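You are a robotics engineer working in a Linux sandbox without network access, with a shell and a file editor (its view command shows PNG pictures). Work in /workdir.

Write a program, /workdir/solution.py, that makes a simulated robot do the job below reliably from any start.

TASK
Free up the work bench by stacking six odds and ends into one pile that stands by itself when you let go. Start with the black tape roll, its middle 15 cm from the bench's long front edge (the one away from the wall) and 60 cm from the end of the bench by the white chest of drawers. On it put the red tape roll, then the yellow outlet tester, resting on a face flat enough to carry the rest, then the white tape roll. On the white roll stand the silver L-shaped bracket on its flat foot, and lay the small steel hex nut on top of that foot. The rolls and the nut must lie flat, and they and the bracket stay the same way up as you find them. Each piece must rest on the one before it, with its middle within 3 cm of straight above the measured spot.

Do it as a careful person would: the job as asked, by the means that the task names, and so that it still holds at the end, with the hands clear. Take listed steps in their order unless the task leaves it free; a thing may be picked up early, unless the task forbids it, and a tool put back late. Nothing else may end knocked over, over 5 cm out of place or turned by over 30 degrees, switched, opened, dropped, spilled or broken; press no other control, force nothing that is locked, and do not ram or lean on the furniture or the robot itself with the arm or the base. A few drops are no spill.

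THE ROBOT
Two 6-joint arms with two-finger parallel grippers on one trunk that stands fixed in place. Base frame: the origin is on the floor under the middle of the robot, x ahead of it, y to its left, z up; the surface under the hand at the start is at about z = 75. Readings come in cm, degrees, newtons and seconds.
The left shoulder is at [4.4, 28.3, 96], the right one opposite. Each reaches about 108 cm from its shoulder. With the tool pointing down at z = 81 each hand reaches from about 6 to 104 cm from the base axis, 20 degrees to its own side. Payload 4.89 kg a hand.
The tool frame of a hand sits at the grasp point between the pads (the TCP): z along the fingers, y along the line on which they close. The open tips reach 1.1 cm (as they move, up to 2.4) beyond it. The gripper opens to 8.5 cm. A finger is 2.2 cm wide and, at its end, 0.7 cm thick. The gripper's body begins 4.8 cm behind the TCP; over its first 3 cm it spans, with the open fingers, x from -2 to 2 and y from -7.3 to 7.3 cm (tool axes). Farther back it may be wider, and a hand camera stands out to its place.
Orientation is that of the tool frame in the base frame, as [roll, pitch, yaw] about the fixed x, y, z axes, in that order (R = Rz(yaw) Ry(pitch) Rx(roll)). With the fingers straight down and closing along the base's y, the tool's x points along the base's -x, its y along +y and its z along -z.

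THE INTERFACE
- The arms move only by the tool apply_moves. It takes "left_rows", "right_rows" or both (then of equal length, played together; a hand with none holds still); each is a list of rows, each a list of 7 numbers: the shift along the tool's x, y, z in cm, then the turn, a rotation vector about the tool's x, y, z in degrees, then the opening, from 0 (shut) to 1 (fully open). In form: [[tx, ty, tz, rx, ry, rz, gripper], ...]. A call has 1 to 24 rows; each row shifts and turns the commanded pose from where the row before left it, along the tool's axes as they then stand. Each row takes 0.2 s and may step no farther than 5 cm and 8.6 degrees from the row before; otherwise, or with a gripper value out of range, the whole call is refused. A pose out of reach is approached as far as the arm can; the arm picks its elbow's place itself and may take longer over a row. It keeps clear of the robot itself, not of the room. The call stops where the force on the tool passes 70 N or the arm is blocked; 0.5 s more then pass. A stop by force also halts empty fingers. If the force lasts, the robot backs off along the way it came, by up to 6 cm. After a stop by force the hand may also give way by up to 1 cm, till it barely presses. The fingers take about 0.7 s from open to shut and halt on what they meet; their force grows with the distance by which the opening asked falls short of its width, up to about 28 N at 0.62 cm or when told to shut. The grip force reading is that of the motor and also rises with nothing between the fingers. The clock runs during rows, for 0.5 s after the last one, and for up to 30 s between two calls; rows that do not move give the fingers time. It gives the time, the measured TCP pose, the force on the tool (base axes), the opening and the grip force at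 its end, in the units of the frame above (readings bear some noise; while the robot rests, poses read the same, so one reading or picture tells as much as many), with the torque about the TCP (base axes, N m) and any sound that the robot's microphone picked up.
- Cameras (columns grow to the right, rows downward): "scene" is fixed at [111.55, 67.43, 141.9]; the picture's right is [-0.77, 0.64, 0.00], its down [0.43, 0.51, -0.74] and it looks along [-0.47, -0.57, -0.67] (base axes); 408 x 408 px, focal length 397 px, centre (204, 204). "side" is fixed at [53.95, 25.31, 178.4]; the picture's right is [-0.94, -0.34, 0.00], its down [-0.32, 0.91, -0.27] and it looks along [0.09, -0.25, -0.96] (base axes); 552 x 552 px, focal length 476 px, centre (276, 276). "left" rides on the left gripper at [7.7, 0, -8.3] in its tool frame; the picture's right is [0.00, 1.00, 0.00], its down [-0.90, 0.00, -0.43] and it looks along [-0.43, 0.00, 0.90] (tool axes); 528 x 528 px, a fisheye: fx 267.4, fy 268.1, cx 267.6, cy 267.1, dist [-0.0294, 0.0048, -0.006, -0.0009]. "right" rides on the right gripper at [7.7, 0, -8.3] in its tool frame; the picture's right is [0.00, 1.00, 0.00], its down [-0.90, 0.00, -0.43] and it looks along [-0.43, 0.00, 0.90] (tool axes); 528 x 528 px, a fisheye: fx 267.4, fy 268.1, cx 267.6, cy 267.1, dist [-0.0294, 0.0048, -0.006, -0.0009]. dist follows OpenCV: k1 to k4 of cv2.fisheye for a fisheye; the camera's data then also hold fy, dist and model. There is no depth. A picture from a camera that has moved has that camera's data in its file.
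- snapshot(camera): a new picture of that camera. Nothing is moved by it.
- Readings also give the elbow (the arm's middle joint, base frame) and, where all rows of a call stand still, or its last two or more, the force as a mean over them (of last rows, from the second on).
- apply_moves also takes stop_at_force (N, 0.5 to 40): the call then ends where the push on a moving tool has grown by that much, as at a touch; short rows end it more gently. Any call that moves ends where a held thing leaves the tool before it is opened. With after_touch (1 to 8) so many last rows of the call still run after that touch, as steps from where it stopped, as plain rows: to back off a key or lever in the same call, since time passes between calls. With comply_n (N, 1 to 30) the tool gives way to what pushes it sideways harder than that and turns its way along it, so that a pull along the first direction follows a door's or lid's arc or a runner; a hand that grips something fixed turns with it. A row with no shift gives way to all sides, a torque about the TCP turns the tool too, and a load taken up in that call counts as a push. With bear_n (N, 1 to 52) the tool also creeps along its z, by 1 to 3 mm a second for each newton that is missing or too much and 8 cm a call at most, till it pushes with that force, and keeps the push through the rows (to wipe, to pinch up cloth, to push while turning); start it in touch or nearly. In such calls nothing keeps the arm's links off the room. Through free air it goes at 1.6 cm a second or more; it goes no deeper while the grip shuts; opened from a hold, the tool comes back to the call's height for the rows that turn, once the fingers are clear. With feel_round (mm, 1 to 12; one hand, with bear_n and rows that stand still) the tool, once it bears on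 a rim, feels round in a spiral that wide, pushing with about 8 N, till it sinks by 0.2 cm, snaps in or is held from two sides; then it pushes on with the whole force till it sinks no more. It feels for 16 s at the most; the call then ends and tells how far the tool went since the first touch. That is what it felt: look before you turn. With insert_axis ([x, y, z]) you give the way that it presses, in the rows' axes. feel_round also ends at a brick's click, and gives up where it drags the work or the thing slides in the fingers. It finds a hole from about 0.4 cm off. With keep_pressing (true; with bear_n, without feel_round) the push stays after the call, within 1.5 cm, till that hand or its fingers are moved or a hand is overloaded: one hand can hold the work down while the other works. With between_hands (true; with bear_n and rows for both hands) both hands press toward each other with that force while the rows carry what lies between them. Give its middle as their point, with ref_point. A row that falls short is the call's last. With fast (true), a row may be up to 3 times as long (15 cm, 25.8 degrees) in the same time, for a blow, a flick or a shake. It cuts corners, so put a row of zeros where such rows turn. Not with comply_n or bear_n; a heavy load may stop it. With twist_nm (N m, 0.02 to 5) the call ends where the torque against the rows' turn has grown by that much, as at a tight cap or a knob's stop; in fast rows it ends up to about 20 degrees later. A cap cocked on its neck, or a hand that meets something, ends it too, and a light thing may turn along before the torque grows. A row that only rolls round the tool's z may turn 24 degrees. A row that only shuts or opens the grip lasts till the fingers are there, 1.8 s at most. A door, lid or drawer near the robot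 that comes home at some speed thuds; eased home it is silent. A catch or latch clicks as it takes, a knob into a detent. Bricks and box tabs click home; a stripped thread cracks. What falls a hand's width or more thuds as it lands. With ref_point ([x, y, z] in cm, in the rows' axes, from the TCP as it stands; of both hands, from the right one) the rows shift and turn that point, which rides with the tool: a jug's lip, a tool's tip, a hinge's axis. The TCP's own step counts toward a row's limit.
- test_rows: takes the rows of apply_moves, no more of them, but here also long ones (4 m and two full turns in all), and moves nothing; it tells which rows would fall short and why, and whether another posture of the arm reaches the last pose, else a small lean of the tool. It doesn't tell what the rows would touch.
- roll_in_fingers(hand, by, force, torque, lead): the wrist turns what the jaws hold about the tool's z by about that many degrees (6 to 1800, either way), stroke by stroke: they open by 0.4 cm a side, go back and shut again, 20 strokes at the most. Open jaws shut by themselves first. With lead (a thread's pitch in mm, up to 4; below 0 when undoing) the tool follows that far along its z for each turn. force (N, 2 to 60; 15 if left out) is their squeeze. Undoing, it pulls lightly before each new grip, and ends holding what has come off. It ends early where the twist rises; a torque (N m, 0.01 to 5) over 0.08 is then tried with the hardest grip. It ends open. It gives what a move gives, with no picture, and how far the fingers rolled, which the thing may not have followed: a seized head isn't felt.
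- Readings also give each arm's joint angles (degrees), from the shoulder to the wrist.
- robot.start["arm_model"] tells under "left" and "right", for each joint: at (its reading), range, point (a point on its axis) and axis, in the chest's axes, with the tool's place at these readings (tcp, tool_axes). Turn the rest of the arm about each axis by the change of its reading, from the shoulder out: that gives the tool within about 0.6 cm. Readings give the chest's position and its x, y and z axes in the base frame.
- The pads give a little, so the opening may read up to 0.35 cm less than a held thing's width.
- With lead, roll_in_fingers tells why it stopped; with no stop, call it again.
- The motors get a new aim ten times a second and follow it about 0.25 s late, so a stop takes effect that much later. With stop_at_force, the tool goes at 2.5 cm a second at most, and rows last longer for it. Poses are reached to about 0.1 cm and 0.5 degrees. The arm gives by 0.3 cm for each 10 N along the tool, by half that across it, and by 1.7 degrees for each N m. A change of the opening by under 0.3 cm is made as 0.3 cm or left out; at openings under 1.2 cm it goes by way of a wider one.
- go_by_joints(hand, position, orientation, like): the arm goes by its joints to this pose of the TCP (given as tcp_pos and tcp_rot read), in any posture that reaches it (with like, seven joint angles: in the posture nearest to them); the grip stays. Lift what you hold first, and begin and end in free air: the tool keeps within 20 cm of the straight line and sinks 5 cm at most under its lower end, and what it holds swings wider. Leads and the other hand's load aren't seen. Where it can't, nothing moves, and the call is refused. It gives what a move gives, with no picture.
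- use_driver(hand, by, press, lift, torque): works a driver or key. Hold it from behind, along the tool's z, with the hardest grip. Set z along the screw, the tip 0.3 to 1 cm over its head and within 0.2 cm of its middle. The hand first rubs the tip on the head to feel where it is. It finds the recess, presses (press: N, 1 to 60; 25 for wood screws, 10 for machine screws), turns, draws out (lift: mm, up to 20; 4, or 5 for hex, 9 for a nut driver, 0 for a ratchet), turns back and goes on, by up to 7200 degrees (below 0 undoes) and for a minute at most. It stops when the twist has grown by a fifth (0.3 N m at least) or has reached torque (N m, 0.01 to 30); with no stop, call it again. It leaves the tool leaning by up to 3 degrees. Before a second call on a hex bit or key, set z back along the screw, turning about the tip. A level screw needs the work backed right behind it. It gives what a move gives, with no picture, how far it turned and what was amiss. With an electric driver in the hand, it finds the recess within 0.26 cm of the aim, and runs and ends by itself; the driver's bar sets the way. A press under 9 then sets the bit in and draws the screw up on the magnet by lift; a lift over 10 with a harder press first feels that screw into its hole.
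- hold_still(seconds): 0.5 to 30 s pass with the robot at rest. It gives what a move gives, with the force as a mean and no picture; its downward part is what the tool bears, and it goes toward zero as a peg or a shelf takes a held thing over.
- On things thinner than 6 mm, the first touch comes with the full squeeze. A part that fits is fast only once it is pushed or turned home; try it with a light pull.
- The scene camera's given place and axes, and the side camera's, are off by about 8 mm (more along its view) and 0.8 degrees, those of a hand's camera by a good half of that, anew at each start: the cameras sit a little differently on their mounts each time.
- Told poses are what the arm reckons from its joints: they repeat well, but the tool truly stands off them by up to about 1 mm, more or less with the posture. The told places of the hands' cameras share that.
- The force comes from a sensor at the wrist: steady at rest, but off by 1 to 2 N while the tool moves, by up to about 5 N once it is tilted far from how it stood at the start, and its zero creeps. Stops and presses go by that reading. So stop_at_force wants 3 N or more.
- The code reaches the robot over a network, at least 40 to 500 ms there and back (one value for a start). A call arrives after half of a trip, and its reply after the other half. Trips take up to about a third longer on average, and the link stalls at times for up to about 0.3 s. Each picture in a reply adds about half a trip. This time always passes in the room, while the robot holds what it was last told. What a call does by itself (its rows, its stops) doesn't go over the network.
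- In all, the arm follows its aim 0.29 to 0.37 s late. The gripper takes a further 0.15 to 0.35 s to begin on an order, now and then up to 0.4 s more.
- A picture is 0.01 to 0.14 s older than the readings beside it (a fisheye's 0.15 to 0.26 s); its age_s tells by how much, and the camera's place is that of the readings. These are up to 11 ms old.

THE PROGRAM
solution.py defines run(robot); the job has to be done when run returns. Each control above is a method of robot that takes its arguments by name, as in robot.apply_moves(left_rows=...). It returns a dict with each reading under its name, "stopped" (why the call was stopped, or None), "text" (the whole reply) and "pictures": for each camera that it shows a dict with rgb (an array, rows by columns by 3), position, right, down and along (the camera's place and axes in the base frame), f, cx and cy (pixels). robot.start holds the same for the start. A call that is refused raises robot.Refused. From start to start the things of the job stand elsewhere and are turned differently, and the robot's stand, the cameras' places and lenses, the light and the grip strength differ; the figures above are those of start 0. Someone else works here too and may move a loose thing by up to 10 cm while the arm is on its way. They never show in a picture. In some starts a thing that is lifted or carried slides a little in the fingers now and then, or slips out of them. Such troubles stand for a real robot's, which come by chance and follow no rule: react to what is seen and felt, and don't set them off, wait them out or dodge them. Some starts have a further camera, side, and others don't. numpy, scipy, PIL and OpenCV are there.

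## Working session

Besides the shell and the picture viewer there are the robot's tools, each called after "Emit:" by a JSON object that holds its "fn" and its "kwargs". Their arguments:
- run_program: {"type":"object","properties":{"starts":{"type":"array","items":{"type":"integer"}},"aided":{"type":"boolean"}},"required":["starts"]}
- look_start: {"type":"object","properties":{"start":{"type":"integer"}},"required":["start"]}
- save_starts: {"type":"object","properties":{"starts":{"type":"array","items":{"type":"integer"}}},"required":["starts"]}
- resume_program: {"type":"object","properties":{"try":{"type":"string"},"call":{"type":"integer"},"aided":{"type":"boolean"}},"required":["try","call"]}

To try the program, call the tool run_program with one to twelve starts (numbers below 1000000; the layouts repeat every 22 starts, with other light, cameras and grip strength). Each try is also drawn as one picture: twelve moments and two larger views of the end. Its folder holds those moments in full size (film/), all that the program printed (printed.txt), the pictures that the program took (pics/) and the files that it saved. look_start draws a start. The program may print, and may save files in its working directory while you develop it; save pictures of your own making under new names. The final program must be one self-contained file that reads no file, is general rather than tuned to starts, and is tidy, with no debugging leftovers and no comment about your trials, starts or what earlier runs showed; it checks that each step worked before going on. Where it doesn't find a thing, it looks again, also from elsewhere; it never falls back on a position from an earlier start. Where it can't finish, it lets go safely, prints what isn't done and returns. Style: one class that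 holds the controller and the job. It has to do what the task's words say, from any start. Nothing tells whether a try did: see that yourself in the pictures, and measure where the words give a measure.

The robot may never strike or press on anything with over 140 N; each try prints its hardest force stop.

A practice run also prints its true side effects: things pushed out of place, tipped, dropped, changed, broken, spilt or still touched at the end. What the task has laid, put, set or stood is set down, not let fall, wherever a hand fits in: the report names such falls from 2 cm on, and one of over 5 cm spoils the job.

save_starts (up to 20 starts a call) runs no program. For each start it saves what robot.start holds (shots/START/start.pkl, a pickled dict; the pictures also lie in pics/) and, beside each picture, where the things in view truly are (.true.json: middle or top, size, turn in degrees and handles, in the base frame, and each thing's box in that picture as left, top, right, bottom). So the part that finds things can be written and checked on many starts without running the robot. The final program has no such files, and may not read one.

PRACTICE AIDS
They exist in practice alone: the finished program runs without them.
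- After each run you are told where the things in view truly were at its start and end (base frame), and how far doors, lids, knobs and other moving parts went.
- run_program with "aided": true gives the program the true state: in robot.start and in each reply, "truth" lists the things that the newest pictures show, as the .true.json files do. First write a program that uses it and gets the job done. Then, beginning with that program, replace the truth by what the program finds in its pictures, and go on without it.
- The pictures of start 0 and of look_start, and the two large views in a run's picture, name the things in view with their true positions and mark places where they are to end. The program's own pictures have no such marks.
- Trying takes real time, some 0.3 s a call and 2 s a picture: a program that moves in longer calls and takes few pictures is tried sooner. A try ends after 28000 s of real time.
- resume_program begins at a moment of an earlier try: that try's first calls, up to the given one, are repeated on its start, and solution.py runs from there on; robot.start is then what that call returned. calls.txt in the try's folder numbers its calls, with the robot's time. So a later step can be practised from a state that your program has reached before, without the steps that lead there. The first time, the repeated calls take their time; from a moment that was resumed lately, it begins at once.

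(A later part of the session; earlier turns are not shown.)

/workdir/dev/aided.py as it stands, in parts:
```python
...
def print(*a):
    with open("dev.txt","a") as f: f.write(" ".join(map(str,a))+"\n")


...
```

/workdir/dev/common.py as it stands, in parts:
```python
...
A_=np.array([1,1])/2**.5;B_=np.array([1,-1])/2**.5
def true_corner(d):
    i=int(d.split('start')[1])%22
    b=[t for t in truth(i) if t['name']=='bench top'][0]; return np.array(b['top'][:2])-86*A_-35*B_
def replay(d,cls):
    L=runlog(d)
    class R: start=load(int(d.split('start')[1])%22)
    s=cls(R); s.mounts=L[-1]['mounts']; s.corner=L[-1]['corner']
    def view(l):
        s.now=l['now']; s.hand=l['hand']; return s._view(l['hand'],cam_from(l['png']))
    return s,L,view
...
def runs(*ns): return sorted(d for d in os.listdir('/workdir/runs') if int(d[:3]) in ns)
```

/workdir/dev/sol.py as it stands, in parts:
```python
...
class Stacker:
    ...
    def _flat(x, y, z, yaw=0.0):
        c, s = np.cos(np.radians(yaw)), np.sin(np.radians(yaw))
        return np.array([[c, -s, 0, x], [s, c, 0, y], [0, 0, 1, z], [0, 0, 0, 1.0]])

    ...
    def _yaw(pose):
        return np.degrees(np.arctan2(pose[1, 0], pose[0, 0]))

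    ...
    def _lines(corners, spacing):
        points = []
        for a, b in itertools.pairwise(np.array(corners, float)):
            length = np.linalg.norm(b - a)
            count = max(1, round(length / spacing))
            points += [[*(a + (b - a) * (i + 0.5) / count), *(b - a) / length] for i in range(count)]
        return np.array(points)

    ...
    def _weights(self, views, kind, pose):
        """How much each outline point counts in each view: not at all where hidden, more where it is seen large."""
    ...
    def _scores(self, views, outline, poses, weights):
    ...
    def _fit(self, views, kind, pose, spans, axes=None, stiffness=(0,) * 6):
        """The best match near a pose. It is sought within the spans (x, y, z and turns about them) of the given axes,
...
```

```bash
cd /workdir/dev && sed -n 420,730p sol.py
```

```text
        ahead = points + 0.05 * outline[:, 3:] @ turns
        total = np.zeros(len(poses))
        for view, weight in zip(views, weights):
            if weight.sum() > 0.02:
                pixels = self._pixels(view, points)
                tx, ty = np.moveaxis(self._pixels(view, ahead) - pixels, -1, 0)
                field = self._sample(view['edges'], pixels)
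                agreement = field[..., 0] * (ty * ty - tx * tx) - field[..., 1] * 2 * tx * ty
                total += agreement / (tx * tx + ty * ty + 1e-6) @ weight
        return total

    def _fit(self, views, kind, pose, spans, axes=None, stiffness=(0,) * 6):
        """The best match near a pose. It is sought within the spans (x, y, z and turns about them) of the given axes,
        or else of the thing's own, and then refined along all whose span is not zero. Stiffness is the match that
        a step of one unit has to gain."""
        axes = pose if axes is None else axes
        inside, weights = np.linalg.inv(axes) @ pose, self._weights(views, kind, pose)
        steps = np.where(spans, (0.15, 0.15, 0.15, 4, 4, {'bench': 0.3, 'nut': 7.5}.get(kind, 3)), 0)

        def best_of(choices):
            trials = axes @ self._shift(choices) @ inside
            scores = self._scores(views, self.outlines[kind], trials, weights) - abs(choices) @ stiffness
            return scores.max(), choices[scores.argmax()]

        def grid(reaches):
            return np.array(list(itertools.product(*[sorted(range(-n, n + 1), key=abs) for n in reaches]))) * steps

        score, best = best_of(grid([int(span / step + 0.01) if step else 0 for span, step in zip(spans, steps)]))
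        around, scale = grid((steps > 0).astype(int)), 0.5
        for _ in range(20):
            last, (score, best) = best, best_of(best + scale * around)
            if np.array_equal(best, last):
                scale /= 2
            if scale < 0.05:
                break
        return score, axes @ self._shift(best) @ inside

    def _fit_flat(self, views, kind, pose, span=0.45):
        return self._fit(views, kind, pose, (span, span, 0, 0, 0, {'roll': 0, 'nut': 30}.get(kind, 6)))

    def _search(self, views, kind, centre, half, count):
        """Matches for a kind of piece lying in the level patch of these half sizes round a pose, the best first."""
        cell = 0.09 if kind == 'nut' else 0.13
        xs, ys = (np.arange(-h, h, cell) for h in half)
        outline = self.outlines[kind][abs(self.outlines[kind][:, 5]) < 1e-6]
        layers = []
        for z in [self.HEIGHT[kind]] + [6.0] * (kind == 'bracket'):
            points, field, weight = self._plane(centre, xs, ys, z), 0, 4e-5
            for view in views:
                image, _, fineness = self._warp(view, points)
                field, weight = field + self._edge_field(image) * fineness[..., None], weight + fineness
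            layers.append((outline[abs(outline[:, 2] - z) < 0.15], (field / weight[..., None]).astype(np.float32)))
        yaws = {'roll': [0], 'tester': range(0, 180, 6), 'bracket': range(0, 360, 5), 'nut': range(0, 60, 15)}[kind]
        best, turn = np.full((len(ys), len(xs)), -1.0), np.zeros((len(ys), len(xs)))
        for yaw in yaws:
            match = sum(self._correlate(part, field, yaw, cell) for part, field in layers)
            turn[match > best] = yaw
            best = np.maximum(best, match)
        rows, cols = np.nonzero((best == ndimage.maximum_filter(best, int(1.5 / cell))) & (best > 0))
        peaks = sorted(zip(rows, cols), key=lambda peak: -best[peak])[:count]
        fits = [self._fit_flat(views, kind, centre @ self._flat(xs[c], ys[r], 0, turn[r, c])) for r, c in peaks]
        return sorted((fit for fit in fits if fit[0] > self.FAR_MATCH[kind]), key=lambda fit: -fit[0])

    def _correlate(self, outline, field, yaw, cell):
        half = int(np.hypot(outline[:, 0], outline[:, 1]).max() / cell) + 2
        cols, rows, _ = np.rint(self._apply(self._flat(0, 0, 0, yaw), outline[:, :3]).T / cell).astype(int) + half
        twice = 2 * (np.arctan2(outline[:, 4], outline[:, 3]) + np.radians(yaw + 90))
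        kernel = np.zeros((2, 2 * half + 1, 2 * half + 1), np.float32)
        np.add.at(kernel, (slice(None), rows, cols), [np.cos(twice), np.sin(twice)])
        return sum(cv2.filter2D(field[..., k], -1, kernel[k], borderType=cv2.BORDER_CONSTANT) for k in (0, 1))

    def _colour(self, views, pose, points):
        """The logarithms of red, green and blue at some points of a piece."""
        colours, weights = [], []
        for view in views:
            image, _, fineness = self._warp(view, self._apply(pose, points[None, :, :3]))
            if np.any(fineness > 0):
                colours.append(np.median(image[fineness > 0], axis=0))
                weights.append(fineness.sum())
        return np.average(colours, axis=0, weights=weights)

    # ------------------------------------------------------------------ the bench and the cameras' mounts

    def _strip(self, view, frame, us, vs):
        """How much each place looks like the bright strip between the floor and the mat, and how finely it is seen.
        The rows vs are 0.4 cm apart."""
        image, _, fineness = self._warp(view, self._plane(frame, us, -vs))
        grey, mat, floor = (image.mean(axis=2)[rows] for rows in np.s_[12:-3, 15:, :-15])
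        fineness = np.minimum(fineness[15:], fineness[:-15])
        likeness = np.clip(grey - np.maximum(mat, floor), 0, 0.4) * (fineness > 0)
        return likeness, fineness

    def _find_front_edge(self, views):
        """A frame on the bench's front edge, its x along the edge to the left, or None."""
        us, vs = np.arange(-100, 100, 2.0), np.arange(5, 90, 0.4)
        frames = [self._flat(0, 0, self.BENCH, yaw) for yaw in range(180)]
        votes = sum(ndimage.maximum_filter([self._strip(view, frame, us, vs)[0].sum(1) for frame in frames], (3, 7))
                    for view in views)
        votes = ndimage.uniform_filter(votes, (3, 7))
        yaw, row = np.unravel_index(votes.argmax(), votes.shape)
        return frames[yaw] @ self._flat(0, 0.6 - vs[row + 12], 0) if votes.max() > 10 else None

    def _find_end(self, views, edge):
        """The edge's frame moved to the place farthest to the right at which the strip is seen."""
        us, gain = np.arange(-100, 100, 0.5), -1e-6
        for view in views:
            likeness, fineness = self._strip(view, edge, us, np.arange(-6.4, 4.2, 0.4))
            gain = gain + (likeness.max(axis=0) - 0.15) * fineness.min(axis=0)
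        return edge @ self._flat(us[::-1][np.cumsum(gain[::-1]).argmax()], 0, 0)

    def _find_bench(self):
        """Finds the bench's corner roughly, and returns the right hand's views of it."""
        views = [self._view(camera, picture) for camera, picture in self.robot.start['pictures'].items()
                 if camera in self.mounts]
        edge = self._find_front_edge(views)
        self._use('right')
        for turn in (-60, 60):
            if edge is None:
                views.append(self._look_at(self._flat(50, -10, self.BENCH), 42, turn))
                edge = self._find_front_edge(views)
        if edge is None:
            raise RuntimeError("the bench's front edge was not found")
        self.corner, views = self._find_end(views, edge), []
        for _ in range(5):
            views.append(self._look_at(self._on_bench(8, 12), 32))
            last, self.corner = self.corner, self._find_end(views, edge)
            if self._apart(last, self.corner) < 8:
                return views
        raise RuntimeError("the bench's end was not found")

    def _measure_bench(self, views):
        """Fits the front edge and the end of the bench to calibrated views."""
        for spans in ((0, 2.4, 0, 0, 0, 2.4), (12, 0, 0, 0, 0, 0), (0.6, 0.6, 0, 0, 0, 0.6)):
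            score, self.corner = self._fit(views, 'bench', self.corner, spans)
        return score > 0.45

    def _sight_rolls(self, view):
        """The rolls that one view shows well, each as a pose whose distance is taken from the roll's size."""
        eye, poses = self._eye(view), []
        height = eye[2, 3] - self.BENCH
        for _, pose in self._search([view], 'roll', self._flat(*eye[:2, 3], self.BENCH), (height, height), 3):
            axes = pose.copy()
            axes[:3, :3] = Rotation.align_vectors(eye[:3, 3] - pose[:3, 3], (0, 0, 1))[0].as_matrix()
            score, pose = self._fit([view], 'roll', pose, (0.15, 0.15, 2.1, 0, 0, 0), axes)
            if score > 0.5:
                poses.append(pose)
        return poses

    def _look_round(self, roll):
        """Views of a roll from straight above it, between which the hand turns about its own axis."""
        views = []
        for turn in (-100, 0, 100):
            self._travel([*roll[:2, 3], self.SAFE_HEIGHT, self._bearing(self.hand, roll[:3, 3]) + turn, 0])
            views.append(self._look())
        return views

    def _calibrate(self, views):
        """Finds how each hand's camera sits on its mount, so that all views agree on where the rolls lie."""
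        landmarks, sightings = [], []
        for view in views:
            for pose in self._sight_rolls(view):
                top = self._apply(pose, (0, 0, self.HEIGHT['roll']))
                if all(np.hypot(*(top[:2] - mark)) > 4 for mark in landmarks):
                    landmarks.append(top[:2])
                mark = np.argmin(np.hypot(*(landmarks - top[:2]).T))
                sightings.append((view, mark, self._apply(np.linalg.inv(self._eye(view)), top)))

        def misses(x):
            self.mounts.update(zip(self.arms, self._shift(x[:12].reshape(2, 6))))
            rows = []
            for view, mark, seen in sightings:
                top = (*x[12:].reshape(-1, 2)[mark], self.BENCH + self.HEIGHT['roll'])
                miss = self._apply(np.linalg.inv(self._eye(view)), top) - seen
                rows.append((miss - 0.8 * seen * (miss @ seen) / (seen @ seen)) / (0.04 + 0.002 * np.linalg.norm(seen)))
            return np.array(rows).reshape(-1, 3)

        guess = np.concatenate([np.zeros(12), *landmarks])
        for loss in ('soft_l1', 'cauchy'):
            guess = least_squares(lambda x: np.append(misses(x), x[:12] / 0.8), guess, loss=loss).x
        agreeing = Counter(view['camera'] for (view, _, _), miss in zip(sightings, misses(guess))
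                           if np.linalg.norm(miss) < 2.5)
        return all(agreeing[hand] >= 4 for hand in self.arms)

    # ------------------------------------------------------------------ finding the pieces

    def _roll_name(self, views, pose):
        """Tells a roll by the colour of its tape against that of its cardboard core."""
        red, green, blue = (self._colour(views, pose, self._ring(0, 0, 1.9, 2.55, 24))
                            - self._colour(views, pose, self._ring(0, 0, 1.9, 1.88, 24)))
        return 'red roll' if red - green > 0.3 else 'white roll' if blue > -0.17 else 'black roll'

    def _looks_like(self, name, views, pose):
        if name == 'tester':
            ends = np.array([(x, y, 2.7) for x in (-2.2, 2.2) for y in (-1, -0.5, 0, 0.5, 1)])
            red, green, blue = self._colour(views, pose, ends)
            return min(red, green) - blue > 0.25
        return self._kind(name) != 'roll' or self._roll_name(views, pose) == name

    def _confirm(self, name, views, pose=None):
        """Whether the views show a piece about where it is thought to be. If so, its pose is brought up to date."""
        score, pose = self._fit_flat(views, self._kind(name), self.poses[name] if pose is None else pose, 0.75)
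        needed = self.NEAR_MATCH[self._kind(name)] - 0.03 * min(self.misses[name], 3)
        seen = score > needed and self._looks_like(name, views, pose)
        if seen:
            self.poses[name] = pose
        return seen

    def _pick_out(self, name, views, centre, half):
        """Finds a piece in a patch of the bench. The nut is small, so its matches are checked from close by."""
        kind = self._kind(name)
        for _, pose in self._search(views, kind, centre, half, 10 if kind == 'nut' else 5):
            if self._beside(pose[:2, 3], self._solids([name])).min(initial=9) < 0.5:
                continue
            if kind == 'nut':
                self._use(self._nearer_hand(pose))
                if self._confirm(name, [self._look_at(pose, 19, turn) for turn in (-35, 35)], pose):
                    return True
            elif self._looks_like(name, views, pose):
                self.poses[name] = pose
                return True
        return False

    def _sweep(self, names, views=()):
        """Finds pieces anywhere on the front half of the bench: in views at hand, then in new and closer ones."""
        area = self._on_bench(58, 19), (58, 22)
        rounds = [([(u, 16) for u in range(12, 110, 22)], 30, 0),
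                  ([(u, v) for u in range(104, 5, -16) for v in (8, 28)], 24, 50),
                  ([(u, v) for u in range(12, 110, 16) for v in (8, 28)], 22, -50)]
        for look in [None] * bool(views) + rounds:
            views = self._look_over(*look) if look else views
            names = [name for name in names if not self._pick_out(name, views, *area)]
            if not names:
                return
        raise RuntimeError('not found: ' + ', '.join(names))

    def _seek(self, *names):
        """Finds pieces that aren't where they were thought to be: near there first, then anywhere."""
        places = {name: self._bench_place(self.poses.pop(name)) for name in names}
        for name, (u, v) in places.items():
            views = [self._look_at(self._on_bench(u, np.clip(v, 5, 26)), 27, turn) for turn in (-40, 40)]
            if not self._pick_out(name, views, self._on_bench(u, v), (17, 17)):
                self._sweep([name])

    def _find_clutter(self, views):
        """Marks the edges on the bench that belong neither to the mat, nor to a thin cord, nor to a piece."""
        points, image, weight = self._plane(self.corner, np.arange(2, 112, 0.2), -np.arange(3, 44, 0.2)), 0, 1e-9
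        for view in views:
            part, _, fineness = self._warp(view, points)
            image, weight = image + part * fineness[..., None], weight + fineness[..., None]
        image = cv2.morphologyEx(image / weight, cv2.MORPH_CLOSE, np.ones((4, 4)))
        edges = cv2.morphologyEx(image, cv2.MORPH_GRADIENT, np.ones((4, 4))).max(axis=2) > 0.3
        edges[ndimage.maximum_filter(edges.mean(axis=1), 5) > 0.8] = False
        edges &= self._beside(points, self._solids()).min(axis=2) > 1.8
        # Gaps that a piece hides are bridged, and a thing is taken to reach some way back from its edge.
        taken = cv2.morphologyEx(np.uint8(edges), cv2.MORPH_CLOSE, np.ones((1, 55)))
        taken = cv2.dilate(taken, np.ones((15, 1)), anchor=(0, 14))
        places = points[::4, ::4][taken[::4, ::4] > 0]
        self.clutter = np.array([(x, y, 0.3, self.BENCH + 2) for x, y, _ in places]).reshape(-1, 4)

    def _survey(self):
        """Measures the bench, calibrates the hand cameras and finds all pieces."""
        corner_views = self._find_bench()
        for turn in (0, 40, -40):
            self._use('right')
            views = corner_views + [self._look_at(self._on_bench(u, 17), 32, turn) for u in (30, 50)]
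            rolls = [pose for view in views for pose in self._sight_rolls(view)]
            if not rolls:
                continue
            roll = min(rolls, key=lambda pose: abs(pose[1, 3]))
            for hand in ('right', 'left'):
                self._use(hand)
                views += self._look_round(roll)
            views.append(self._look_at(roll, 32, turn))
            views += [self._look_at(self._on_bench(u, 15), 30, turn) for u in (62, 80, 98)]
            if self._calibrate(views) and self._measure_bench(views):
                self._sweep(self.ORDER, views)
                self._find_clutter(views)
                return
        raise RuntimeError('the bench and the rolls were not seen well enough to measure by')

    # ------------------------------------------------------------------ planning

    def _grasp_stance(self, hand, pose, grip, yaw, tilt):
        angle = np.radians(tilt)
        depth = (grip['point'][2] - grip['tips'] - 1.1 * abs(np.sin(angle))) / np.cos(angle)
        stance = self._unwind(hand, [*self._apply(pose, grip['point']), self._yaw(pose) + yaw, tilt])
        stance[:3] += (depth - self._tip(grip['width'])) * self._frame(stance)[:3, 2]
        return stance

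    def _stance_cost(self, hand, stance, points, solids):
        """Grows as a stance comes near the end of the arm's reach or near other things, and as the wrist winds."""
        slack = min(self._slack(hand, stance), self._slack(hand, stance + 4 * self.UP))
        placed = self._apply(self._frame(stance), points)
        if slack < 0.4 or placed[points[:, 2] < -4, 2].min() < self.BENCH + 1.5:
            return np.inf
        clear = self._clearance(placed, solids[self._beside(stance, solids) < 16])
        return (max(0, 2 - slack) + 2 * max(0, 1.5 - clear) ** 2 + 20 * max(0, 0.4 - clear)
                + ((stance[3] - self._bearing(hand, stance)) / 120) ** 2)

    def _plan(self, name, goals):
        """The hand, grip and goal that suit both the taking and the setting down best. Goals are (pose, cost)."""
        pose, least, plan = self.poses[name], np.inf, None
        here = np.vstack([self._solids([name], pose[2, 3]), self.clutter])
        there = self._solids([name], goals[0][0][2, 3])
        for hand, grip in itertools.product(self.arms, self.GRIPS[self._kind(name)]):
            points, known = self._hand_points(grip['opening']), {}
            for tilt, yaw in itertools.product(sorted(range(-grip['lean'], grip['lean'] + 1, 5), key=abs), grip['yaws']):
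                cost = grip['cost'] + abs(tilt) / 10 + (hand != self._nearer_hand(pose))
                if cost >= least:
                    continue
                pick = self._grasp_stance(hand, pose, grip, yaw, tilt)
```

```bash
cd /workdir/dev && sed -n 730,1018p sol.py
```

```text
                pick = self._grasp_stance(hand, pose, grip, yaw, tilt)
                cost += self._stance_cost(hand, pick, points, here)
                for goal, goal_cost in goals:
                    if cost + goal_cost >= least:
                        continue
                    place = self._grasp_stance(hand, goal, grip, yaw, tilt)
                    key = tuple(place.round(1))
                    if key not in known:
                        known[key] = self._stance_cost(hand, place, points, there)
                    total = cost + goal_cost + known[key] + ((place[3] - pick[3]) / 120) ** 2
                    if total < least:
                        least, plan = total, dict(name=name, hand=hand, grip=grip, yaw=yaw, tilt=tilt, goal=goal)
        if plan is None:
            raise RuntimeError(f'the {name} is out of reach')
        return plan

    def _seat(self, level):
        """The pose on which the piece of a level is centred: the measured spot, or the top of the piece below."""
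        if level == 0:
            return self._on_bench(*self.SPOT)
        below = self.ORDER[level - 1]
        return self.poses[below] @ self._flat(0, 0, self.HEIGHT[self._kind(below)])

    def _pile_goals(self, name):
        """The poses that a piece may have on the pile, each with a cost."""
        seat = self._seat(self.ORDER.index(name))
        x, y, z = seat[:3, 3]
        inward = self._bearing('left', seat[:3, 3]) + 180
        if name == 'tester':
            # It is taken across its length, and the bracket will lie along it: toward the robot suits both.
            return [(self._flat(x, y, z, yaw), (self._wrap(2 * (yaw - inward - 15)) / 80) ** 2)
                    for yaw in range(0, 360, 10)]
        if name == 'bracket':
            # Its weight lies toward the upright, and the nut is pressed on toward the toe: both over the tester.
            yaws = [(self._yaw(self.poses['tester']) + flip + turn, turn) for flip in (0, 180) for turn in range(-30, 31, 10)]
            return [(self._flat(x, y, z, yaw) @ self._flat(1.1, 0, 0), (turn / 20) ** 2 + (abs(self._wrap(yaw - inward)) > 90))
                    for yaw, turn in yaws]
        turns = range(0, 360, 10 if name == 'nut' else 15)
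        return [(self._flat(x, y, z, self._yaw(seat if name == 'nut' else self.poses[name]) + turn), 0) for turn in turns]

    def _free_places(self, name, room):
        """Points on the open bench that lie so far from everything but the named piece."""
        places = self._plane(self.corner, np.arange(12, 104, 2.5), -np.arange(6, 25, 2.5)).reshape(-1, 3)
        solids = np.vstack([self._solids([name]), self.clutter])
        return places[self._beside(places, solids).min(axis=1, initial=99) > room]

    def _aside_goals(self, name):
        """Poses on the open bench near a piece and well away from the pile."""
        pose, places = self.poses[name], self._free_places(name, 6)
        places = places[np.linalg.norm(places - self._seat(0)[:3, 3], axis=1) > 13]
        nearest = sorted(places, key=lambda place: np.linalg.norm(place - pose[:3, 3]))[:8]
        return [(self._flat(*place, self._yaw(pose) + turn), np.linalg.norm(place - pose[:3, 3]) / 10)
                for place in nearest for turn in (0, -45, 45)]

    def _leg_costs(self, starts, ends, solids):
        """The lengths of straight legs, with a surcharge for passing close to things."""
        points = np.linspace(*np.broadcast_arrays(starts, ends), 14)[1:]
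        crowding = np.maximum(0, 5.5 - self._beside(points, solids).min(axis=(0, -1), initial=99))
        return np.linalg.norm((ends - starts)[..., :2], axis=-1) + 6 * crowding

    def _way_to_pile(self, goal):
        """A pose beside the pile and a point to pass, by which the held piece stays low over the open bench."""
        name, start = self.held['name'], self.poses[self.held['name']][:3, 3]
        solids, points = self._solids([name]), self._hand_points(self.held['grip']['opening'])
        ends = self._free_places(name, 5)
        ends = ends[np.linalg.norm((ends - goal[:3, 3])[:, :2], axis=1) < 18]
        if not len(ends):
            return None
        vias = np.vstack([start, self._free_places(name, 5)[::3]])
        ways = self._leg_costs(start, vias, solids)[:, None] + self._leg_costs(vias[:, None], ends, solids)
        stops = [self._flat(*end, self._yaw(goal)) for end in ends]
        costs = ways.min(axis=0) + 2 * self._leg_costs(ends, goal[:3, 3], self._solids([name], goal[2, 3]))
        costs += [4 * self._stance_cost(self.hand, self._holding_stance(stop), points, solids) for stop in stops]
        best = costs.argmin()
        return (stops[best], vias[ways[:, best].argmin()]) if np.isfinite(costs[best]) else None

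    # ------------------------------------------------------------------ handling a piece

    def _holding_stance(self, pose):
        """The stance in which the held piece has the given pose."""
        return self._stance(pose @ np.linalg.inv(self.held['in_hand']))

    def _take(self, plan):
        """Goes to a piece, looking on the way, and tells whether it was there and is now in the fingers."""
        name, grip = plan['name'], plan['grip']

        def stance(height):
            return self._grasp_stance(self.hand, self.poses[name], grip, plan['yaw'], plan['tilt']) + height * self.UP

        self._use(plan['hand'])
        self._travel(stance(9))
        if not self._confirm(name, [self._look()]):
            return False
        self.opening[self.hand] = grip['opening']
        if self._follow([self._within_reach(stance(4))]) and self._confirm(name, [self._look()]):
            if self._follow([stance(3), stance(0)], 0.35, stop_at_force=4):
                self._set_opening(grip['width'] - 1.2 if grip['width'] > 2.5 else 0.0)
                self.held = dict(plan, in_hand=np.linalg.inv(self._tool()) @ self.poses[name])
                if self._still_held() and self._see_held((1.5, 0.15, 0, 0, 0, 0)) < np.inf:
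                    return True
            elif self._confirm(name, [self._look()]):
                self._note_obstacle()
        self._let_go(grip)
        return False

    def _note_obstacle(self):
        """Keeps the fingers from the places where they have just met something."""
        opening = self.opening[self.hand]
        tips = self._apply(self._tool(), [(0, side * (opening / 2 + 0.4), self._tip(opening)) for side in (-1, 1)])
        self.clutter = np.vstack([self.clutter, [(x, y, 0.5, z + 0.5) for x, y, z in tips]])

    def _let_go(self, grip):
        self.held = None
        self._set_opening(grip['opening'])
        self._rise(7)

    def _still_held(self):
        width = self.held['grip']['width']
        return max(0.1, width - 0.6) < self.now[self.hand + '_width'] < width + 0.45

    def _see_held(self, spans=(0.9, 0.1, 2.7, 0, 12, 0)):
        """Looks how the piece sits in the fingers. Returns by how much that has changed, in cm or in tens of degrees,
        and infinity if the piece can't be made out. The nut is too small for this, and too thin to slide far."""
        name, tool = self.held['name'], self._tool()
        self.poses[name] = expected = tool @ self.held['in_hand']
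        if name == 'nut':
            return 0.0
        score, pose = self._fit([self._look()], self._kind(name), expected, spans, self._flat(*self._stance()[:4]),
                                (0.12 if spans[2] else 0, 0.1, 0.04, 0, 0.008, 0))
        if score < 0.28:
            return np.inf
        change = np.linalg.inv(expected) @ pose
        self.poses[name], self.held['in_hand'] = pose, np.linalg.inv(tool) @ pose
        return max(np.linalg.norm(change[:3, 3]), self._lean(change) / 10)

    def _carry(self, goal, via=None):
        """Brings the held piece, as low as may be, to just above a pose, and tells whether it got there."""
        name, in_hand = self.held['name'], self.held['in_hand']
        kind, start, end = self._kind(name), self._stance(), self._holding_stance(goal)
        headroom = self.HEADROOM[kind]
        corners = np.array([start, end])
        corners[:, 2] += self.BENCH + headroom - np.array([self.poses[name][2, 3], goal[2, 3]])
        corners[0, 2] = max(corners[0, 2], start[2])
        if via is not None:
            before, after = (np.hypot(*(via - pose[:3, 3])[:2]) for pose in (self.poses[name], goal))
            middle = corners[0] + (corners[1] - corners[0]) * before / (before + after + 1e-6)
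            middle[:2] += (via - (self._frame(middle) @ in_hand)[:3, 3])[:2]
            corners = np.insert(corners, 1, middle, axis=0)
        load = np.vstack([self._ring(x, y, 0, radius, 12)[:, :3] for x, y, radius, _ in self.SOLIDS[kind]])
        points = np.vstack([self._hand_points(self.held['grip']['width']), self._apply(in_hand, load)])
        path = self._route(corners, points, self._solids([name]), headroom)
        arrived = self._follow(np.vstack([path, end + headroom * self.UP]), 2.0)
        self.poses[name] = self._tool() @ in_hand
        return arrived and self._still_held()

    def _touch_down(self, stance, beyond):
        """Lowers the hand to a stance and so far beyond, and tells whether it met something."""
        return not (self._follow([stance + 0.7 * self.UP], 0.25, rest=0, stop_at_force=3.5)
                    and self._follow([stance - beyond * self.UP], 0.12, rest=0, stop_at_force=3.5))

    def _set_on_bench(self):
        """Lowers the held piece straight onto what lies under it, and lets go."""
        name = self.held['name']
        pose = self._flat(*self.poses[name][:2, 3], self.BENCH, self._yaw(self.poses[name]))
        self._touch_down(self._holding_stance(pose), 1.5)
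        self.poses[name] = pose
        self._let_go(self.held['grip'])

    def _set_down(self, goal):
        """Lowers the held piece onto its goal, and lets go only once it is both felt and seen to rest there."""
        name = self.held['name']
        self._see_held()
        for _ in range(3):
            stance = self._holding_stance(goal)
            above = stance + self.HEADROOM[self._kind(name)] * self.UP
            if np.abs((above - self._stance()) / (1, 1, 4, 10, 10)).max() > 0.2:
                self._follow([above], 1.0, rest=0)
            touched = self._still_held() and self._touch_down(stance, 0.7)
            if not self._still_held():
                break
            self._see_held()
            if touched and np.abs(self.poses[name] - goal)[:3, 3].max() < 0.6:
                self.poses[name] = self._flat(*self.poses[name][:2, 3], goal[2, 3], self._yaw(self.poses[name]))
                self._let_go(self.held['grip'])
                return True
            self._rise(1.5)
        return False

    def _put_aside(self):
        """Sets the held piece down on the open bench."""
        name = self.held['name']
        self.poses[name] = self._tool() @ self.held['in_hand']
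        points, solids = self._hand_points(self.held['grip']['opening']), self._solids([name])
        goal, _ = min(self._aside_goals(name), key=lambda option: option[1] + self._stance_cost(
            self.hand, self._holding_stance(option[0]), points, solids))
        self._carry(goal)
        self._set_on_bench()

    def _move(self, name, goals):
        """Takes a piece to the best of its goals. Returns that goal, or None if the piece isn't known to be there."""
        plan = self._plan(name, goals)
        goal = plan['goal']
        if not self._take(plan):
            self.misses[name] += 1
            return None
        way = self._way_to_pile(goal) if goal[2, 3] > self.poses[name][2, 3] + 1 else None
        if way and self._carry(*way) and self._see_held() > 0.45 and self.regrips[name] < 2:
            # It has slid in the fingers, and needs a new grip before it goes over the pile.
            self.regrips[name] += 1
            self._set_on_bench()
        elif self._still_held() and self._carry(goal) and self._set_down(goal):
            return goal
        elif self._still_held():
            self._put_aside()
        else:
            self._let_go(plan['grip'])
        return None

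    # ------------------------------------------------------------------ the job

    def _see_on_pile(self, name, views):
        """The pose, with its lean, in which the views show a piece on its level of the pile, or None."""
        kind, seat = self._kind(name), self._seat(self.ORDER.index(name))
        place = seat[:2, 3] + np.clip((self.poses[name] - seat)[:2, 3], -1.2, 1.2)
        score, pose = self._fit_flat(views, kind, self._flat(*place, seat[2, 3], self._yaw(self.poses[name])),
                                     0.6 if kind == 'nut' else 1.5)
        if kind != 'nut':
            score, pose = self._fit(views, kind, pose, (0.15, 0.15, 0.3, 4, 4, 0.1 * (kind != 'roll')))
        return pose if score > self.PILE_MATCH[kind] and self._looks_like(name, views, pose) else None

    def _check_pile(self):
        """Looks at the pile, strikes off it the pieces that don't lie flat on their levels, and finds them anew."""
        missing = []
        while self.pile:
            name, seat = self.pile[-1], self._seat(len(self.pile) - 1)
            top, views, pose = seat @ self._flat(0, 0, self.HEIGHT[self._kind(name)]), [], None
            for turns in ((-45, 45), (0, 110)):
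                if pose is None:
                    views += [self._look_at(top, 19, turn) for turn in turns]
                    pose = self._see_on_pile(name, views)
            if pose is not None:
                self.poses[name] = self._flat(*pose[:2, 3], seat[2, 3], self._yaw(pose))
                if abs(pose[2, 3] - seat[2, 3]) > 0.7 or self._lean(pose) > 7:
                    self.pile.pop()
                break
            missing.append(self.pile.pop())
        self._seek(*missing)

    def _add_piece(self):
        """Makes one move toward the next level of the pile, and checks how it came out."""
        name, seat = self.ORDER[len(self.pile)], self._seat(len(self.pile))
        for other in self.ORDER[len(self.pile) + 1:]:
            if self._beside(seat[:3, 3], self._solids(set(self.ORDER) - {other})).min() < 4:
                self._move(other, self._aside_goals(other))
                self._seek(other)
                return
        goals = self._pile_goals(name)
        goal = self._move(name, goals)
        if goal is None and self._apart(self.poses[name], seat) > 8:
            self._seek(name)
            return
        self.pile.append(name)
        self._check_pile()
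        if name in self.pile:
            self.placings[name] += 1
            allowed = min(0.3 + 0.3 * self.placings[name], 1.2)
            if min(self._apart(self.poses[name], pose) for pose, _ in goals) > allowed:
                self.pile.pop()

    def run(self):
        trouble = 'too many attempts failed'
        try:
            self._survey()
            for _ in range(30):
                if len(self.pile) < len(self.ORDER):
                    self._add_piece()
        except (RuntimeError, self.robot.Refused) as error:
            trouble = error
        if self.held:
            self._put_aside()
        self._travel(self.PARKED[self.hand])
        if len(self.pile) < len(self.ORDER):
            print(f'Not stacked: {", ".join(self.ORDER[len(self.pile):])} ({trouble}).')
        else:
            print('All six pieces are stacked.')


def run(robot):
    Stacker(robot).run()
```

```bash
cd /workdir/dev && cat > t_end2.py <<'E'
from common import *
import sol
for d in runs(6,7):
    s,L,view=replay(d,sol.Stacker); c=true_corner(d); got=s.corner[:2,3]-c
    first=[i for i,l in enumerate(L) if l['stack']!=['_survey']][0]
    ls=L[:first]; vs=[view(l) for l in ls]
    s.corner=ls[-1]['corner']
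    out=[d,len(vs),'rough %.1f'%((s.corner[:2,3]-c)@A_)]
    for spans in ((0, 2.4, 0, 0, 0, 2.4), (12, 0, 0, 0, 0, 0), (0.6, 0.6, 0, 0, 0, 0.6)):
        score, s.corner = s._fit(vs, 'bench', s.corner, spans)
        out.append('%.3f u%.2f v%.2f y%.2f'%(score,(s.corner[:2,3]-c)@A_,(s.corner[:2,3]-c)@B_,s._yaw(s.corner)))
    print(*out, 'run u%.1f'%(got@A_))
E
python3 t_end2.py; grep -h -c . ../runs/007_*/dev.txt; grep -E "STOP|False|END|inf|None" ../runs/007_*/dev.txt | cut -c1-220
```

```text
006_start19 13 rough -3.5 0.779 u-3.50 v-0.20 y44.96 0.786 u-3.43 v-0.20 y44.96 0.786 u-3.43 v-0.20 y44.96 run u0.0
006_start5 13 rough -0.0 0.783 u-0.00 v-0.16 y44.96 0.789 u-0.10 v-0.16 y44.96 0.789 u-0.10 v-0.16 y44.96 run u-0.1
007_start100 13 rough -2.0 0.770 u-1.95 v0.03 y44.98 0.780 u0.03 v0.04 y44.98 0.798 u0.04 v0.04 y44.98 run u0.0
007_start101 13 rough -0.0 0.825 u-0.00 v-0.08 y44.96 0.831 u0.08 v-0.08 y44.96 0.831 u0.08 v-0.08 y44.96 run u0.1
007_start102 13 rough -0.5 0.815 u-0.50 v-0.18 y44.94 0.836 u-0.01 v-0.18 y44.94 0.838 u0.00 v-0.18 y44.94 run u0.0
007_start103 13 rough -0.1 0.826 u-0.05 v-0.11 y45.06 0.836 u-0.04 v-0.11 y45.06 0.836 u-0.02 v-0.11 y45.06 run u-0.0
007_start104 13 rough -1.5 0.786 u-1.45 v-0.05 y44.96 0.802 u-0.16 v-0.05 y44.96 0.813 u-0.15 v-0.05 y44.96 run u-0.2
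007_start105 13 rough -0.0 0.827 u-0.00 v-0.11 y44.96 0.830 u-0.07 v-0.11 y44.96 0.831 u-0.07 v-0.11 y44.96 run u-0.1
007_start106 13 rough 0.5 0.811 u0.50 v0.04 y44.98 0.830 u-0.03 v0.04 y44.98 0.835 u-0.04 v0.04 y44.98 run u-0.0
007_start107 13 rough -6.0 0.793 u-6.00 v-0.10 y44.98 0.793 u-5.74 v-0.10 y44.98 0.794 u-5.73 v-0.10 y44.98 run u-5.7
007_start108 13 rough -1.5 0.802 u-1.45 v-0.16 y44.98 0.826 u0.08 v-0.16 y44.98 0.835 u0.11 v-0.16 y44.98 run u0.1
007_start109 13 rough -6.1 0.741 u-6.05 v0.04 y45.06 0.742 u-5.95 v0.04 y45.06 0.742 u-5.91 v0.04 y45.06 run u-6.0
007_start110 13 rough -2.0 0.778 u-1.95 v-0.21 y44.92 0.790 u0.07 v-0.20 y44.92 0.808 u0.08 v-0.19 y44.94 run u0.1
007_start111 13 rough -2.5 0.798 u-2.50 v-0.25 y44.96 0.817 u0.02 v-0.25 y44.96 0.839 u0.04 v-0.25 y44.96 run u0.0
119
100
100
126
100
119
107
124
100
100
117
100
../runs/007_start100/dev.txt:76  sweep (black roll,red roll,tester,white roll,bracket,nut) -> None  11s
../runs/007_start100/dev.txt:76 survey -> None {'black roll': '<69.36 -22.99 75.00 y45 l0.0>', 'red roll': '<59.70 -4.09 75.00 y45 l0.0>', 'tester': '<74.72 -11.11 75.00 y135 l0.0>', 'white roll': '<53.68 -10.67 75.00 y4
../runs/007_start100/dev.txt:111 check_pile -> None  
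../runs/007_start100/dev.txt:116   confirm red roll (V) -> False q=0.10 <60.91 -3.88 75.00 y45 l0.0> 
../runs/007_start100/dev.txt:120  take {red roll right w6.2 y345 t0} -> False [59.82, -4.01, 88.13, 30.2, 0.2] w=7.88 g=0.1 F=[0.5, -0.3, -0.2] 
../runs/007_start100/dev.txt:120 move red roll -> None  
../runs/007_start100/dev.txt:126 seek red roll -> None {'red roll': '<62.86 -9.75 75.00 y45 l0.0>'} 
../runs/007_start100/dev.txt:159 check_pile -> None  
../runs/007_start100/dev.txt:192 check_pile -> None  
../runs/007_start100/dev.txt:227 check_pile -> None  
../runs/007_start100/dev.txt:258  set_on_bench -> None  
../runs/007_start100/dev.txt:258 move bracket -> None  
../runs/007_start100/dev.txt:267 seek bracket -> None {'bracket': '<86.32 16.28 75.00 y-179 l0.0>'} 
../runs/007_start100/dev.txt:303 check_pile -> None  
../runs/007_start100/dev.txt:334 check_pile -> None  
../runs/007_start100/dev.txt:END 338.1 ['black roll', 'red roll', 'tester', 'white roll', 'bracket', 'nut'] {'red roll': 1} {'bracket': 1} {'black roll': 1, 'red roll': 1, 'tester': 1, 'white roll': 1, 'bracket': 1, 'nut
../runs/007_start101/dev.txt:74  sweep (black roll,red roll,tester,white roll,bracket,nut) -> None  11s
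../runs/007_start101/dev.txt:74 survey -> None {'black roll': '<63.67 -26.76 75.00 y45 l0.0>', 'red roll': '<61.08 -2.39 75.00 y45 l0.0>', 'tester': '<71.17 -14.47 75.00 y135 l0.0>', 'white roll': '<53.31 -10.71 75.00 y4
../runs/007_start101/dev.txt:110 check_pile -> None  
../runs/007_start101/dev.txt:142 check_pile -> None  
../runs/007_start101/dev.txt:175 check_pile -> None  
../runs/007_start101/dev.txt:208 check_pile -> None  
../runs/007_start101/dev.txt:248 check_pile -> None  
../runs/007_start101/dev.txt:279 check_pile -> None  
../runs/007_start101/dev.txt:END 283.4 ['black roll', 'red roll', 'tester', 'white roll', 'bracket', 'nut'] {} {} {'black roll': 1, 'red roll': 1, 'tester': 1, 'white roll': 1, 'bracket': 1, 'nut': 1}
../runs/007_start102/dev.txt:74  sweep (black roll,red roll,tester,white roll,bracket,nut) -> None  10s
../runs/007_start102/dev.txt:74 survey -> None {'black roll': '<56.92 -21.58 75.00 y45 l0.0>', 'red roll': '<61.31 -3.77 75.00 y45 l0.0>', 'tester': '<71.05 -14.51 75.00 y135 l0.0>', 'white roll': '<46.67 -14.14 75.00 y4
../runs/007_start102/dev.txt:110 check_pile -> None  
../runs/007_start102/dev.txt:141 check_pile -> None  
../runs/007_start102/dev.txt:175 check_pile -> None  
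../runs/007_start102/dev.txt:209 check_pile -> None  
../runs/007_start102/dev.txt:253 check_pile -> None  
../runs/007_start102/dev.txt:286 check_pile -> None  
../runs/007_start102/dev.txt:END 289.7 ['black roll', 'red roll', 'tester', 'white roll', 'bracket', 'nut'] {} {} {'black roll': 1, 'red roll': 1, 'tester': 1, 'white roll': 1, 'bracket': 1, 'nut': 1}
../runs/007_start103/dev.txt:82  sweep (black roll,red roll,tester,white roll,bracket,nut) -> None  11s
../runs/007_start103/dev.txt:82 survey -> None {'black roll': '<61.65 -33.69 75.00 y45 l0.0>', 'red roll': '<54.35 -10.58 75.00 y45 l0.0>', 'tester': '<67.54 -18.00 75.00 y135 l0.0>', 'white roll': '<43.89 -20.91 75.00 y
../runs/007_start103/dev.txt:115 check_pile -> None  
../runs/007_start103/dev.txt:   STOP ['_move', '_carry'] stopped in row 5 (right hand): the held thing left the tool; the commanded pose is now the measured  [-0.4, -0.1, 0.1]
../runs/007_start103/dev.txt:128  carry <64.97 -1.26 75.00 y45 l0.0> [54.3, -10.45, 75.0] -> False [59.72, -5.91, 78.95, 14.9, -0.5] w=5.04 g=0.4 F=[-0.4, -0.1, 0.1] 
../runs/007_start103/dev.txt:132 move red roll -> None  
../runs/007_start103/dev.txt:139 seek red roll -> None {'red roll': '<57.34 -7.52 75.00 y45 l0.0>'} 
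../runs/007_start103/dev.txt:171 check_pile -> None  
../runs/007_start103/dev.txt:205 check_pile -> None  
../runs/007_start103/dev.txt:   STOP ['_move', '_carry'] stopped in row 5 (right hand): the held thing left the tool; the commanded pose is now the measured  [-0.2, 0.4, -0.1]
../runs/007_start103/dev.txt:223  carry <73.51 1.48 81.50 y45 l0.0> -> False [67.81, -2.84, 84.82, 15.0, -0.1] w=5.04 g=0.0 F=[-0.2, 0.4, -0.1] 
../runs/007_start103/dev.txt:227 move white roll -> None  
../runs/007_start103/dev.txt:234  see_on_pile white roll (V,V) -> None q=0.25 <73.80 1.34 80.91 y46 l17.2> 
../runs/007_start103/dev.txt:241  see_on_pile white roll (V,V,V,V) -> None q=0.29 <73.47 0.54 80.26 y41 l30.2> 
../runs/007_start103/dev.txt:259  seek white roll -> None {'white roll': '<65.11 -4.91 75.00 y45 l0.0>'} 
../runs/007_start103/dev.txt:259 check_pile -> None  
../runs/007_start103/dev.txt:291 check_pile -> None  
../runs/007_start103/dev.txt:331 check_pile -> None  
../runs/007_start103/dev.txt:369 check_pile -> None  
../runs/007_start103/dev.txt:END 373.0 ['black roll', 'red roll', 'tester', 'white roll', 'bracket', 'nut'] {} {} {'black roll': 1, 'red roll': 1, 'tester': 1, 'white roll': 1, 'bracket': 1, 'nut': 1}
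../runs/007_start104/dev.txt:86  sweep (black roll,red roll,tester,white roll,bracket,nut) -> None  11s
../runs/007_start104/dev.txt:86 survey -> None {'black roll': '<66.67 -24.41 75.00 y45 l0.0>', 'red roll': '<61.82 -3.28 75.00 y45 l0.0>', 'tester': '<74.56 -11.13 75.00 y135 l0.0>', 'white roll': '<52.97 -11.12 75.00 y4
../runs/007_start104/dev.txt:128 check_pile -> None  
../runs/007_start104/dev.txt:167 check_pile -> None  
../runs/007_start104/dev.txt:209 check_pile -> None  
../runs/007_start104/dev.txt:251 check_pile -> None  
../runs/007_start104/dev.txt:298 check_pile -> None  
../runs/007_start104/dev.txt:338 check_pile -> None  
../runs/007_start104/dev.txt:END 342.7 ['black roll', 'red roll', 'tester', 'white roll', 'bracket', 'nut'] {} {} {'black roll': 1, 'red roll': 1, 'tester': 1, 'white roll': 1, 'bracket': 1, 'nut': 1}
../runs/007_start105/dev.txt:72  sweep (black roll,red roll,tester,white roll,bracket,nut) -> None  11s
../runs/007_start105/dev.txt:72 survey -> None {'black roll': '<56.10 -20.36 75.00 y45 l0.0>', 'red roll': '<57.46 -8.84 75.00 y45 l0.0>', 'tester': '<71.10 -14.57 75.00 y135 l0.0>', 'white roll': '<49.46 -12.71 75.00 y4
../runs/007_start105/dev.txt:80   confirm black roll (V) -> False q=0.07 <57.12 -20.45 75.00 y45 l0.0> 
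../runs/007_start105/dev.txt:84  take {black roll right w6.2 y330 t0} -> False [56.16, -20.31, 88.11, 15.0, 0.1] w=7.91 g=0.0 F=[-0.4, 0.0, 0.0] 
../runs/007_start105/dev.txt:84 move black roll -> None  
../runs/007_start105/dev.txt:90 seek black roll -> None {'black roll': '<63.97 -17.28 75.00 y45 l0.0>'} 
../runs/007_start105/dev.txt:119 check_pile -> None  
../runs/007_start105/dev.txt:150 check_pile -> None  
../runs/007_start105/dev.txt:183 check_pile -> None  
../runs/007_start105/dev.txt:215 check_pile -> None  
../runs/007_start105/dev.txt:244  set_on_bench -> None  
../runs/007_start105/dev.txt:244 move bracket -> None  
../runs/007_start105/dev.txt:250 seek bracket -> None {'bracket': '<82.62 13.12 75.00 y-179 l0.0>'} 
../runs/007_start105/dev.txt:283 check_pile -> None  
../runs/007_start105/dev.txt:316 check_pile -> None  
../runs/007_start105/dev.txt:END 319.5 ['black roll', 'red roll', 'tester', 'white roll', 'bracket', 'nut'] {'black roll': 1} {'bracket': 1} {'black roll': 1, 'red roll': 1, 'tester': 1, 'white roll': 1, 'bracket': 1, 'n
../runs/007_start106/dev.txt:73  sweep (black roll,red roll,tester,white roll,bracket,nut) -> None  10s
../runs/007_start106/dev.txt:73 survey -> None {'black roll': '<67.23 -29.14 75.00 y45 l0.0>', 'red roll': '<60.27 -7.28 75.00 y45 l0.0>', 'tester': '<74.68 -18.18 75.00 y135 l0.0>', 'white roll': '<51.01 -15.11 75.00 y4
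../runs/007_start106/dev.txt:108 check_pile -> None  
../runs/007_start106/dev.txt:113   confirm red roll (V) -> False q=0.07 <60.92 -7.07 75.00 y45 l0.0> 
../runs/007_start106/dev.txt:117  take {red roll right w6.2 y330 t0} -> False [60.25, -7.32, 88.04, 14.9, 0.2] w=7.92 g=0.2 F=[0.3, 0.1, -0.1] 
../runs/007_start106/dev.txt:117 move red roll -> None  
../runs/007_start106/dev.txt:123 seek red roll -> None {'red roll': '<55.81 -9.81 75.00 y45 l0.0>'} 
../runs/007_start106/dev.txt:155 check_pile -> None  
../runs/007_start106/dev.txt:187 check_pile -> None  
../runs/007_start106/dev.txt:221 check_pile -> None  
../runs/007_start106/dev.txt:261 check_pile -> None  
../runs/007_start106/dev.txt:292 check_pile -> None  
../runs/007_start106/dev.txt:END 295.9 ['black roll', 'red roll', 'tester', 'white roll', 'bracket', 'nut'] {'red roll': 1} {} {'black roll': 1, 'red roll': 1, 'tester': 1, 'white roll': 1, 'bracket': 1, 'nut': 1}
../runs/007_start107/dev.txt:78  sweep (black roll,red roll,tester,white roll,bracket,nut) -> None  11s
../runs/007_start107/dev.txt:78 survey -> None {'black roll': '<56.95 -20.26 75.00 y45 l0.0>', 'red roll': '<54.15 -4.44 75.00 y45 l0.0>', 'tester': '<67.54 -11.07 75.00 y135 l0.0>', 'white roll': '<45.94 -9.23 75.00 y45
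../runs/007_start107/dev.txt:115 check_pile -> None  
../runs/007_start107/dev.txt:137  set_on_bench -> None  
../runs/007_start107/dev.txt:137 move red roll -> None  
../runs/007_start107/dev.txt:144 seek red roll -> None {'red roll': '<60.93 1.58 75.00 y45 l0.0>'} 
../runs/007_start107/dev.txt:177 check_pile -> None  
../runs/007_start107/dev.txt:212 check_pile -> None  
../runs/007_start107/dev.txt:248 check_pile -> None  
../runs/007_start107/dev.txt:280  set_on_bench -> None  
../runs/007_start107/dev.txt:280 move bracket -> None  
../runs/007_start107/dev.txt:287 seek bracket -> None {'bracket': '<76.78 10.59 75.00 y170 l0.0>'} 
../runs/007_start107/dev.txt:325 check_pile -> None  
../runs/007_start107/dev.txt:361 check_pile -> None  
../runs/007_start107/dev.txt:END 365.2 ['black roll', 'red roll', 'tester', 'white roll', 'bracket', 'nut'] {} {'red roll': 1, 'bracket': 1} {'black roll': 1, 'red roll': 1, 'tester': 1, 'white roll': 1, 'bracket': 1, 'n
../runs/007_start108/dev.txt:79  sweep (black roll,red roll,tester,white roll,bracket,nut) -> None  10s
../runs/007_start108/dev.txt:79 survey -> None {'black roll': '<59.67 -14.90 75.00 y45 l0.0>', 'red roll': '<62.91 0.81 75.00 y45 l0.0>', 'tester': '<74.66 -10.92 75.00 y135 l0.0>', 'white roll': '<50.12 -7.76 75.00 y45 
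../runs/007_start108/dev.txt:118 check_pile -> None  
../runs/007_start108/dev.txt:153 check_pile -> None  
../runs/007_start108/dev.txt:190 check_pile -> None  
../runs/007_start108/dev.txt:228 check_pile -> None  
../runs/007_start108/dev.txt:272 check_pile -> None  
../runs/007_start108/dev.txt:310 check_pile -> None  
../runs/007_start108/dev.txt:END 314.4 ['black roll', 'red roll', 'tester', 'white roll', 'bracket', 'nut'] {} {} {'black roll': 1, 'red roll': 1, 'tester': 1, 'white roll': 1, 'bracket': 1, 'nut': 1}
../runs/007_start109/dev.txt:79  sweep (black roll,red roll,tester,white roll,bracket,nut) -> None  11s
../runs/007_start109/dev.txt:79 survey -> None {'black roll': '<55.64 -23.51 75.00 y45 l0.0>', 'red roll': '<56.90 -5.41 75.00 y45 l0.0>', 'tester': '<67.63 -18.14 75.00 y135 l0.0>', 'white roll': '<45.10 -13.27 75.00 y4
../runs/007_start109/dev.txt:110 check_pile -> None  
../runs/007_start109/dev.txt:141 check_pile -> None  
../runs/007_start109/dev.txt:173 check_pile -> None  
../runs/007_start109/dev.txt:205 check_pile -> None  
../runs/007_start109/dev.txt:244 check_pile -> None  
../runs/007_start109/dev.txt:281 check_pile -> None  
../runs/007_start109/dev.txt:END 285.2 ['black roll', 'red roll', 'tester', 'white roll', 'bracket', 'nut'] {} {} {'black roll': 1, 'red roll': 1, 'tester': 1, 'white roll': 1, 'bracket': 1, 'nut': 1}
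../runs/007_start110/dev.txt:69  sweep (black roll,red roll,tester,white roll,bracket,nut) -> None  11s
../runs/007_start110/dev.txt:69 survey -> None {'black roll': '<60.13 -17.51 75.00 y45 l0.0>', 'red roll': '<61.22 -4.58 75.00 y45 l0.0>', 'tester': '<74.60 -10.96 75.00 y135 l0.0>', 'white roll': '<51.79 -10.71 75.00 y4
../runs/007_start110/dev.txt:102 check_pile -> None  
../runs/007_start110/dev.txt:132 check_pile -> None  
../runs/007_start110/dev.txt:162 check_pile -> None  
../runs/007_start110/dev.txt:193 check_pile -> None  
../runs/007_start110/dev.txt:233 check_pile -> None  
../runs/007_start110/dev.txt:   STOP ['_move', '_carry'] stopped in row 5 (left hand): the held thing left the tool; the commanded pose is now the measured o [1.0, -0.6, 0.7]
../runs/007_start110/dev.txt:250  carry <79.22 8.39 83.60 y60 l0.0> -> False [79.09, 15.95, 86.31, -0.2, 0.2] w=0.0 g=21.2 F=[1.0, -0.6, 0.7] 
../runs/007_start110/dev.txt:253 move nut -> None  
../runs/007_start110/dev.txt:260  see_on_pile nut (V,V) -> None q=0.11 <79.15 9.39 83.60 y59 l0.0> 
../runs/007_start110/dev.txt:266  see_on_pile nut (V,V,V,V) -> None q=0.10 <79.11 9.37 83.60 y59 l0.0> 
../runs/007_start110/dev.txt:289  seek nut -> None {'nut': '<79.15 18.42 75.00 y62 l0.0>'} 
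../runs/007_start110/dev.txt:289 check_pile -> None  
../runs/007_start110/dev.txt:319 check_pile -> None  
../runs/007_start110/dev.txt:END 322.8 ['black roll', 'red roll', 'tester', 'white roll', 'bracket', 'nut'] {} {} {'black roll': 1, 'red roll': 1, 'tester': 1, 'white roll': 1, 'bracket': 1, 'nut': 1}
../runs/007_start111/dev.txt:70  sweep (black roll,red roll,tester,white roll,bracket,nut) -> None  10s
../runs/007_start111/dev.txt:70 survey -> None {'black roll': '<52.76 -13.51 75.00 y45 l0.0>', 'red roll': '<56.24 -2.71 75.00 y45 l0.0>', 'tester': '<67.53 -10.92 75.00 y135 l0.0>', 'white roll': '<44.22 -8.77 75.00 y45
../runs/007_start111/dev.txt:103 check_pile -> None  
../runs/007_start111/dev.txt:133 check_pile -> None  
../runs/007_start111/dev.txt:165 check_pile -> None  
../runs/007_start111/dev.txt:198 check_pile -> None  
../runs/007_start111/dev.txt:236 check_pile -> None  
../runs/007_start111/dev.txt:266 check_pile -> None  
../runs/007_start111/dev.txt:END 269.9 ['black roll', 'red roll', 'tester', 'white roll', 'bracket', 'nut'] {} {} {'black roll': 1, 'red roll': 1, 'tester': 1, 'white roll': 1, 'bracket': 1, 'nut': 1}
```

```bash
cd /workdir/dev && cat > t_end3.py <<'E'
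from common import *
import sol, matplotlib
matplotlib.use('Agg'); import matplotlib.pyplot as plt
fig,ax=plt.subplots(7,2,figsize=(14,12))
for d,a in zip(runs(6,7),ax.flat):
    s,L,view=replay(d,sol.Stacker); c=true_corner(d)
    first=[i for i,l in enumerate(L) if l['stack']!=['_survey']][0]
    ls=L[:first]; vs=[view(l) for l in ls]
    P=s._flat(*c,75,45); us=np.arange(-20,20,.1)
    for lo,hi in((0,27),(0,45),(27,60)):
        s.outlines['end']=s._lines([(0,-lo,0),(0,-hi,0)],.5)
        sc=[s._scores(vs,s.outlines['end'],(P@s._flat(u,0,0))[None],s._weights(vs,'end',P@s._flat(u,0,0)))[0] for u in us]
        a.plot(us,sc,lw=.8)
    a.set_title(d,fontsize=8); a.set_ylim(-.2,1)
plt.tight_layout(); plt.savefig('/workdir/view/a.png',dpi=80)
E
python3 t_end3.py 2>&1 | tail -3
```

```text
  File "/workdir/dev/t_end3.py", line 2, in <module>
    import sol, matplotlib
ModuleNotFoundError: No module named 'matplotlib'
```

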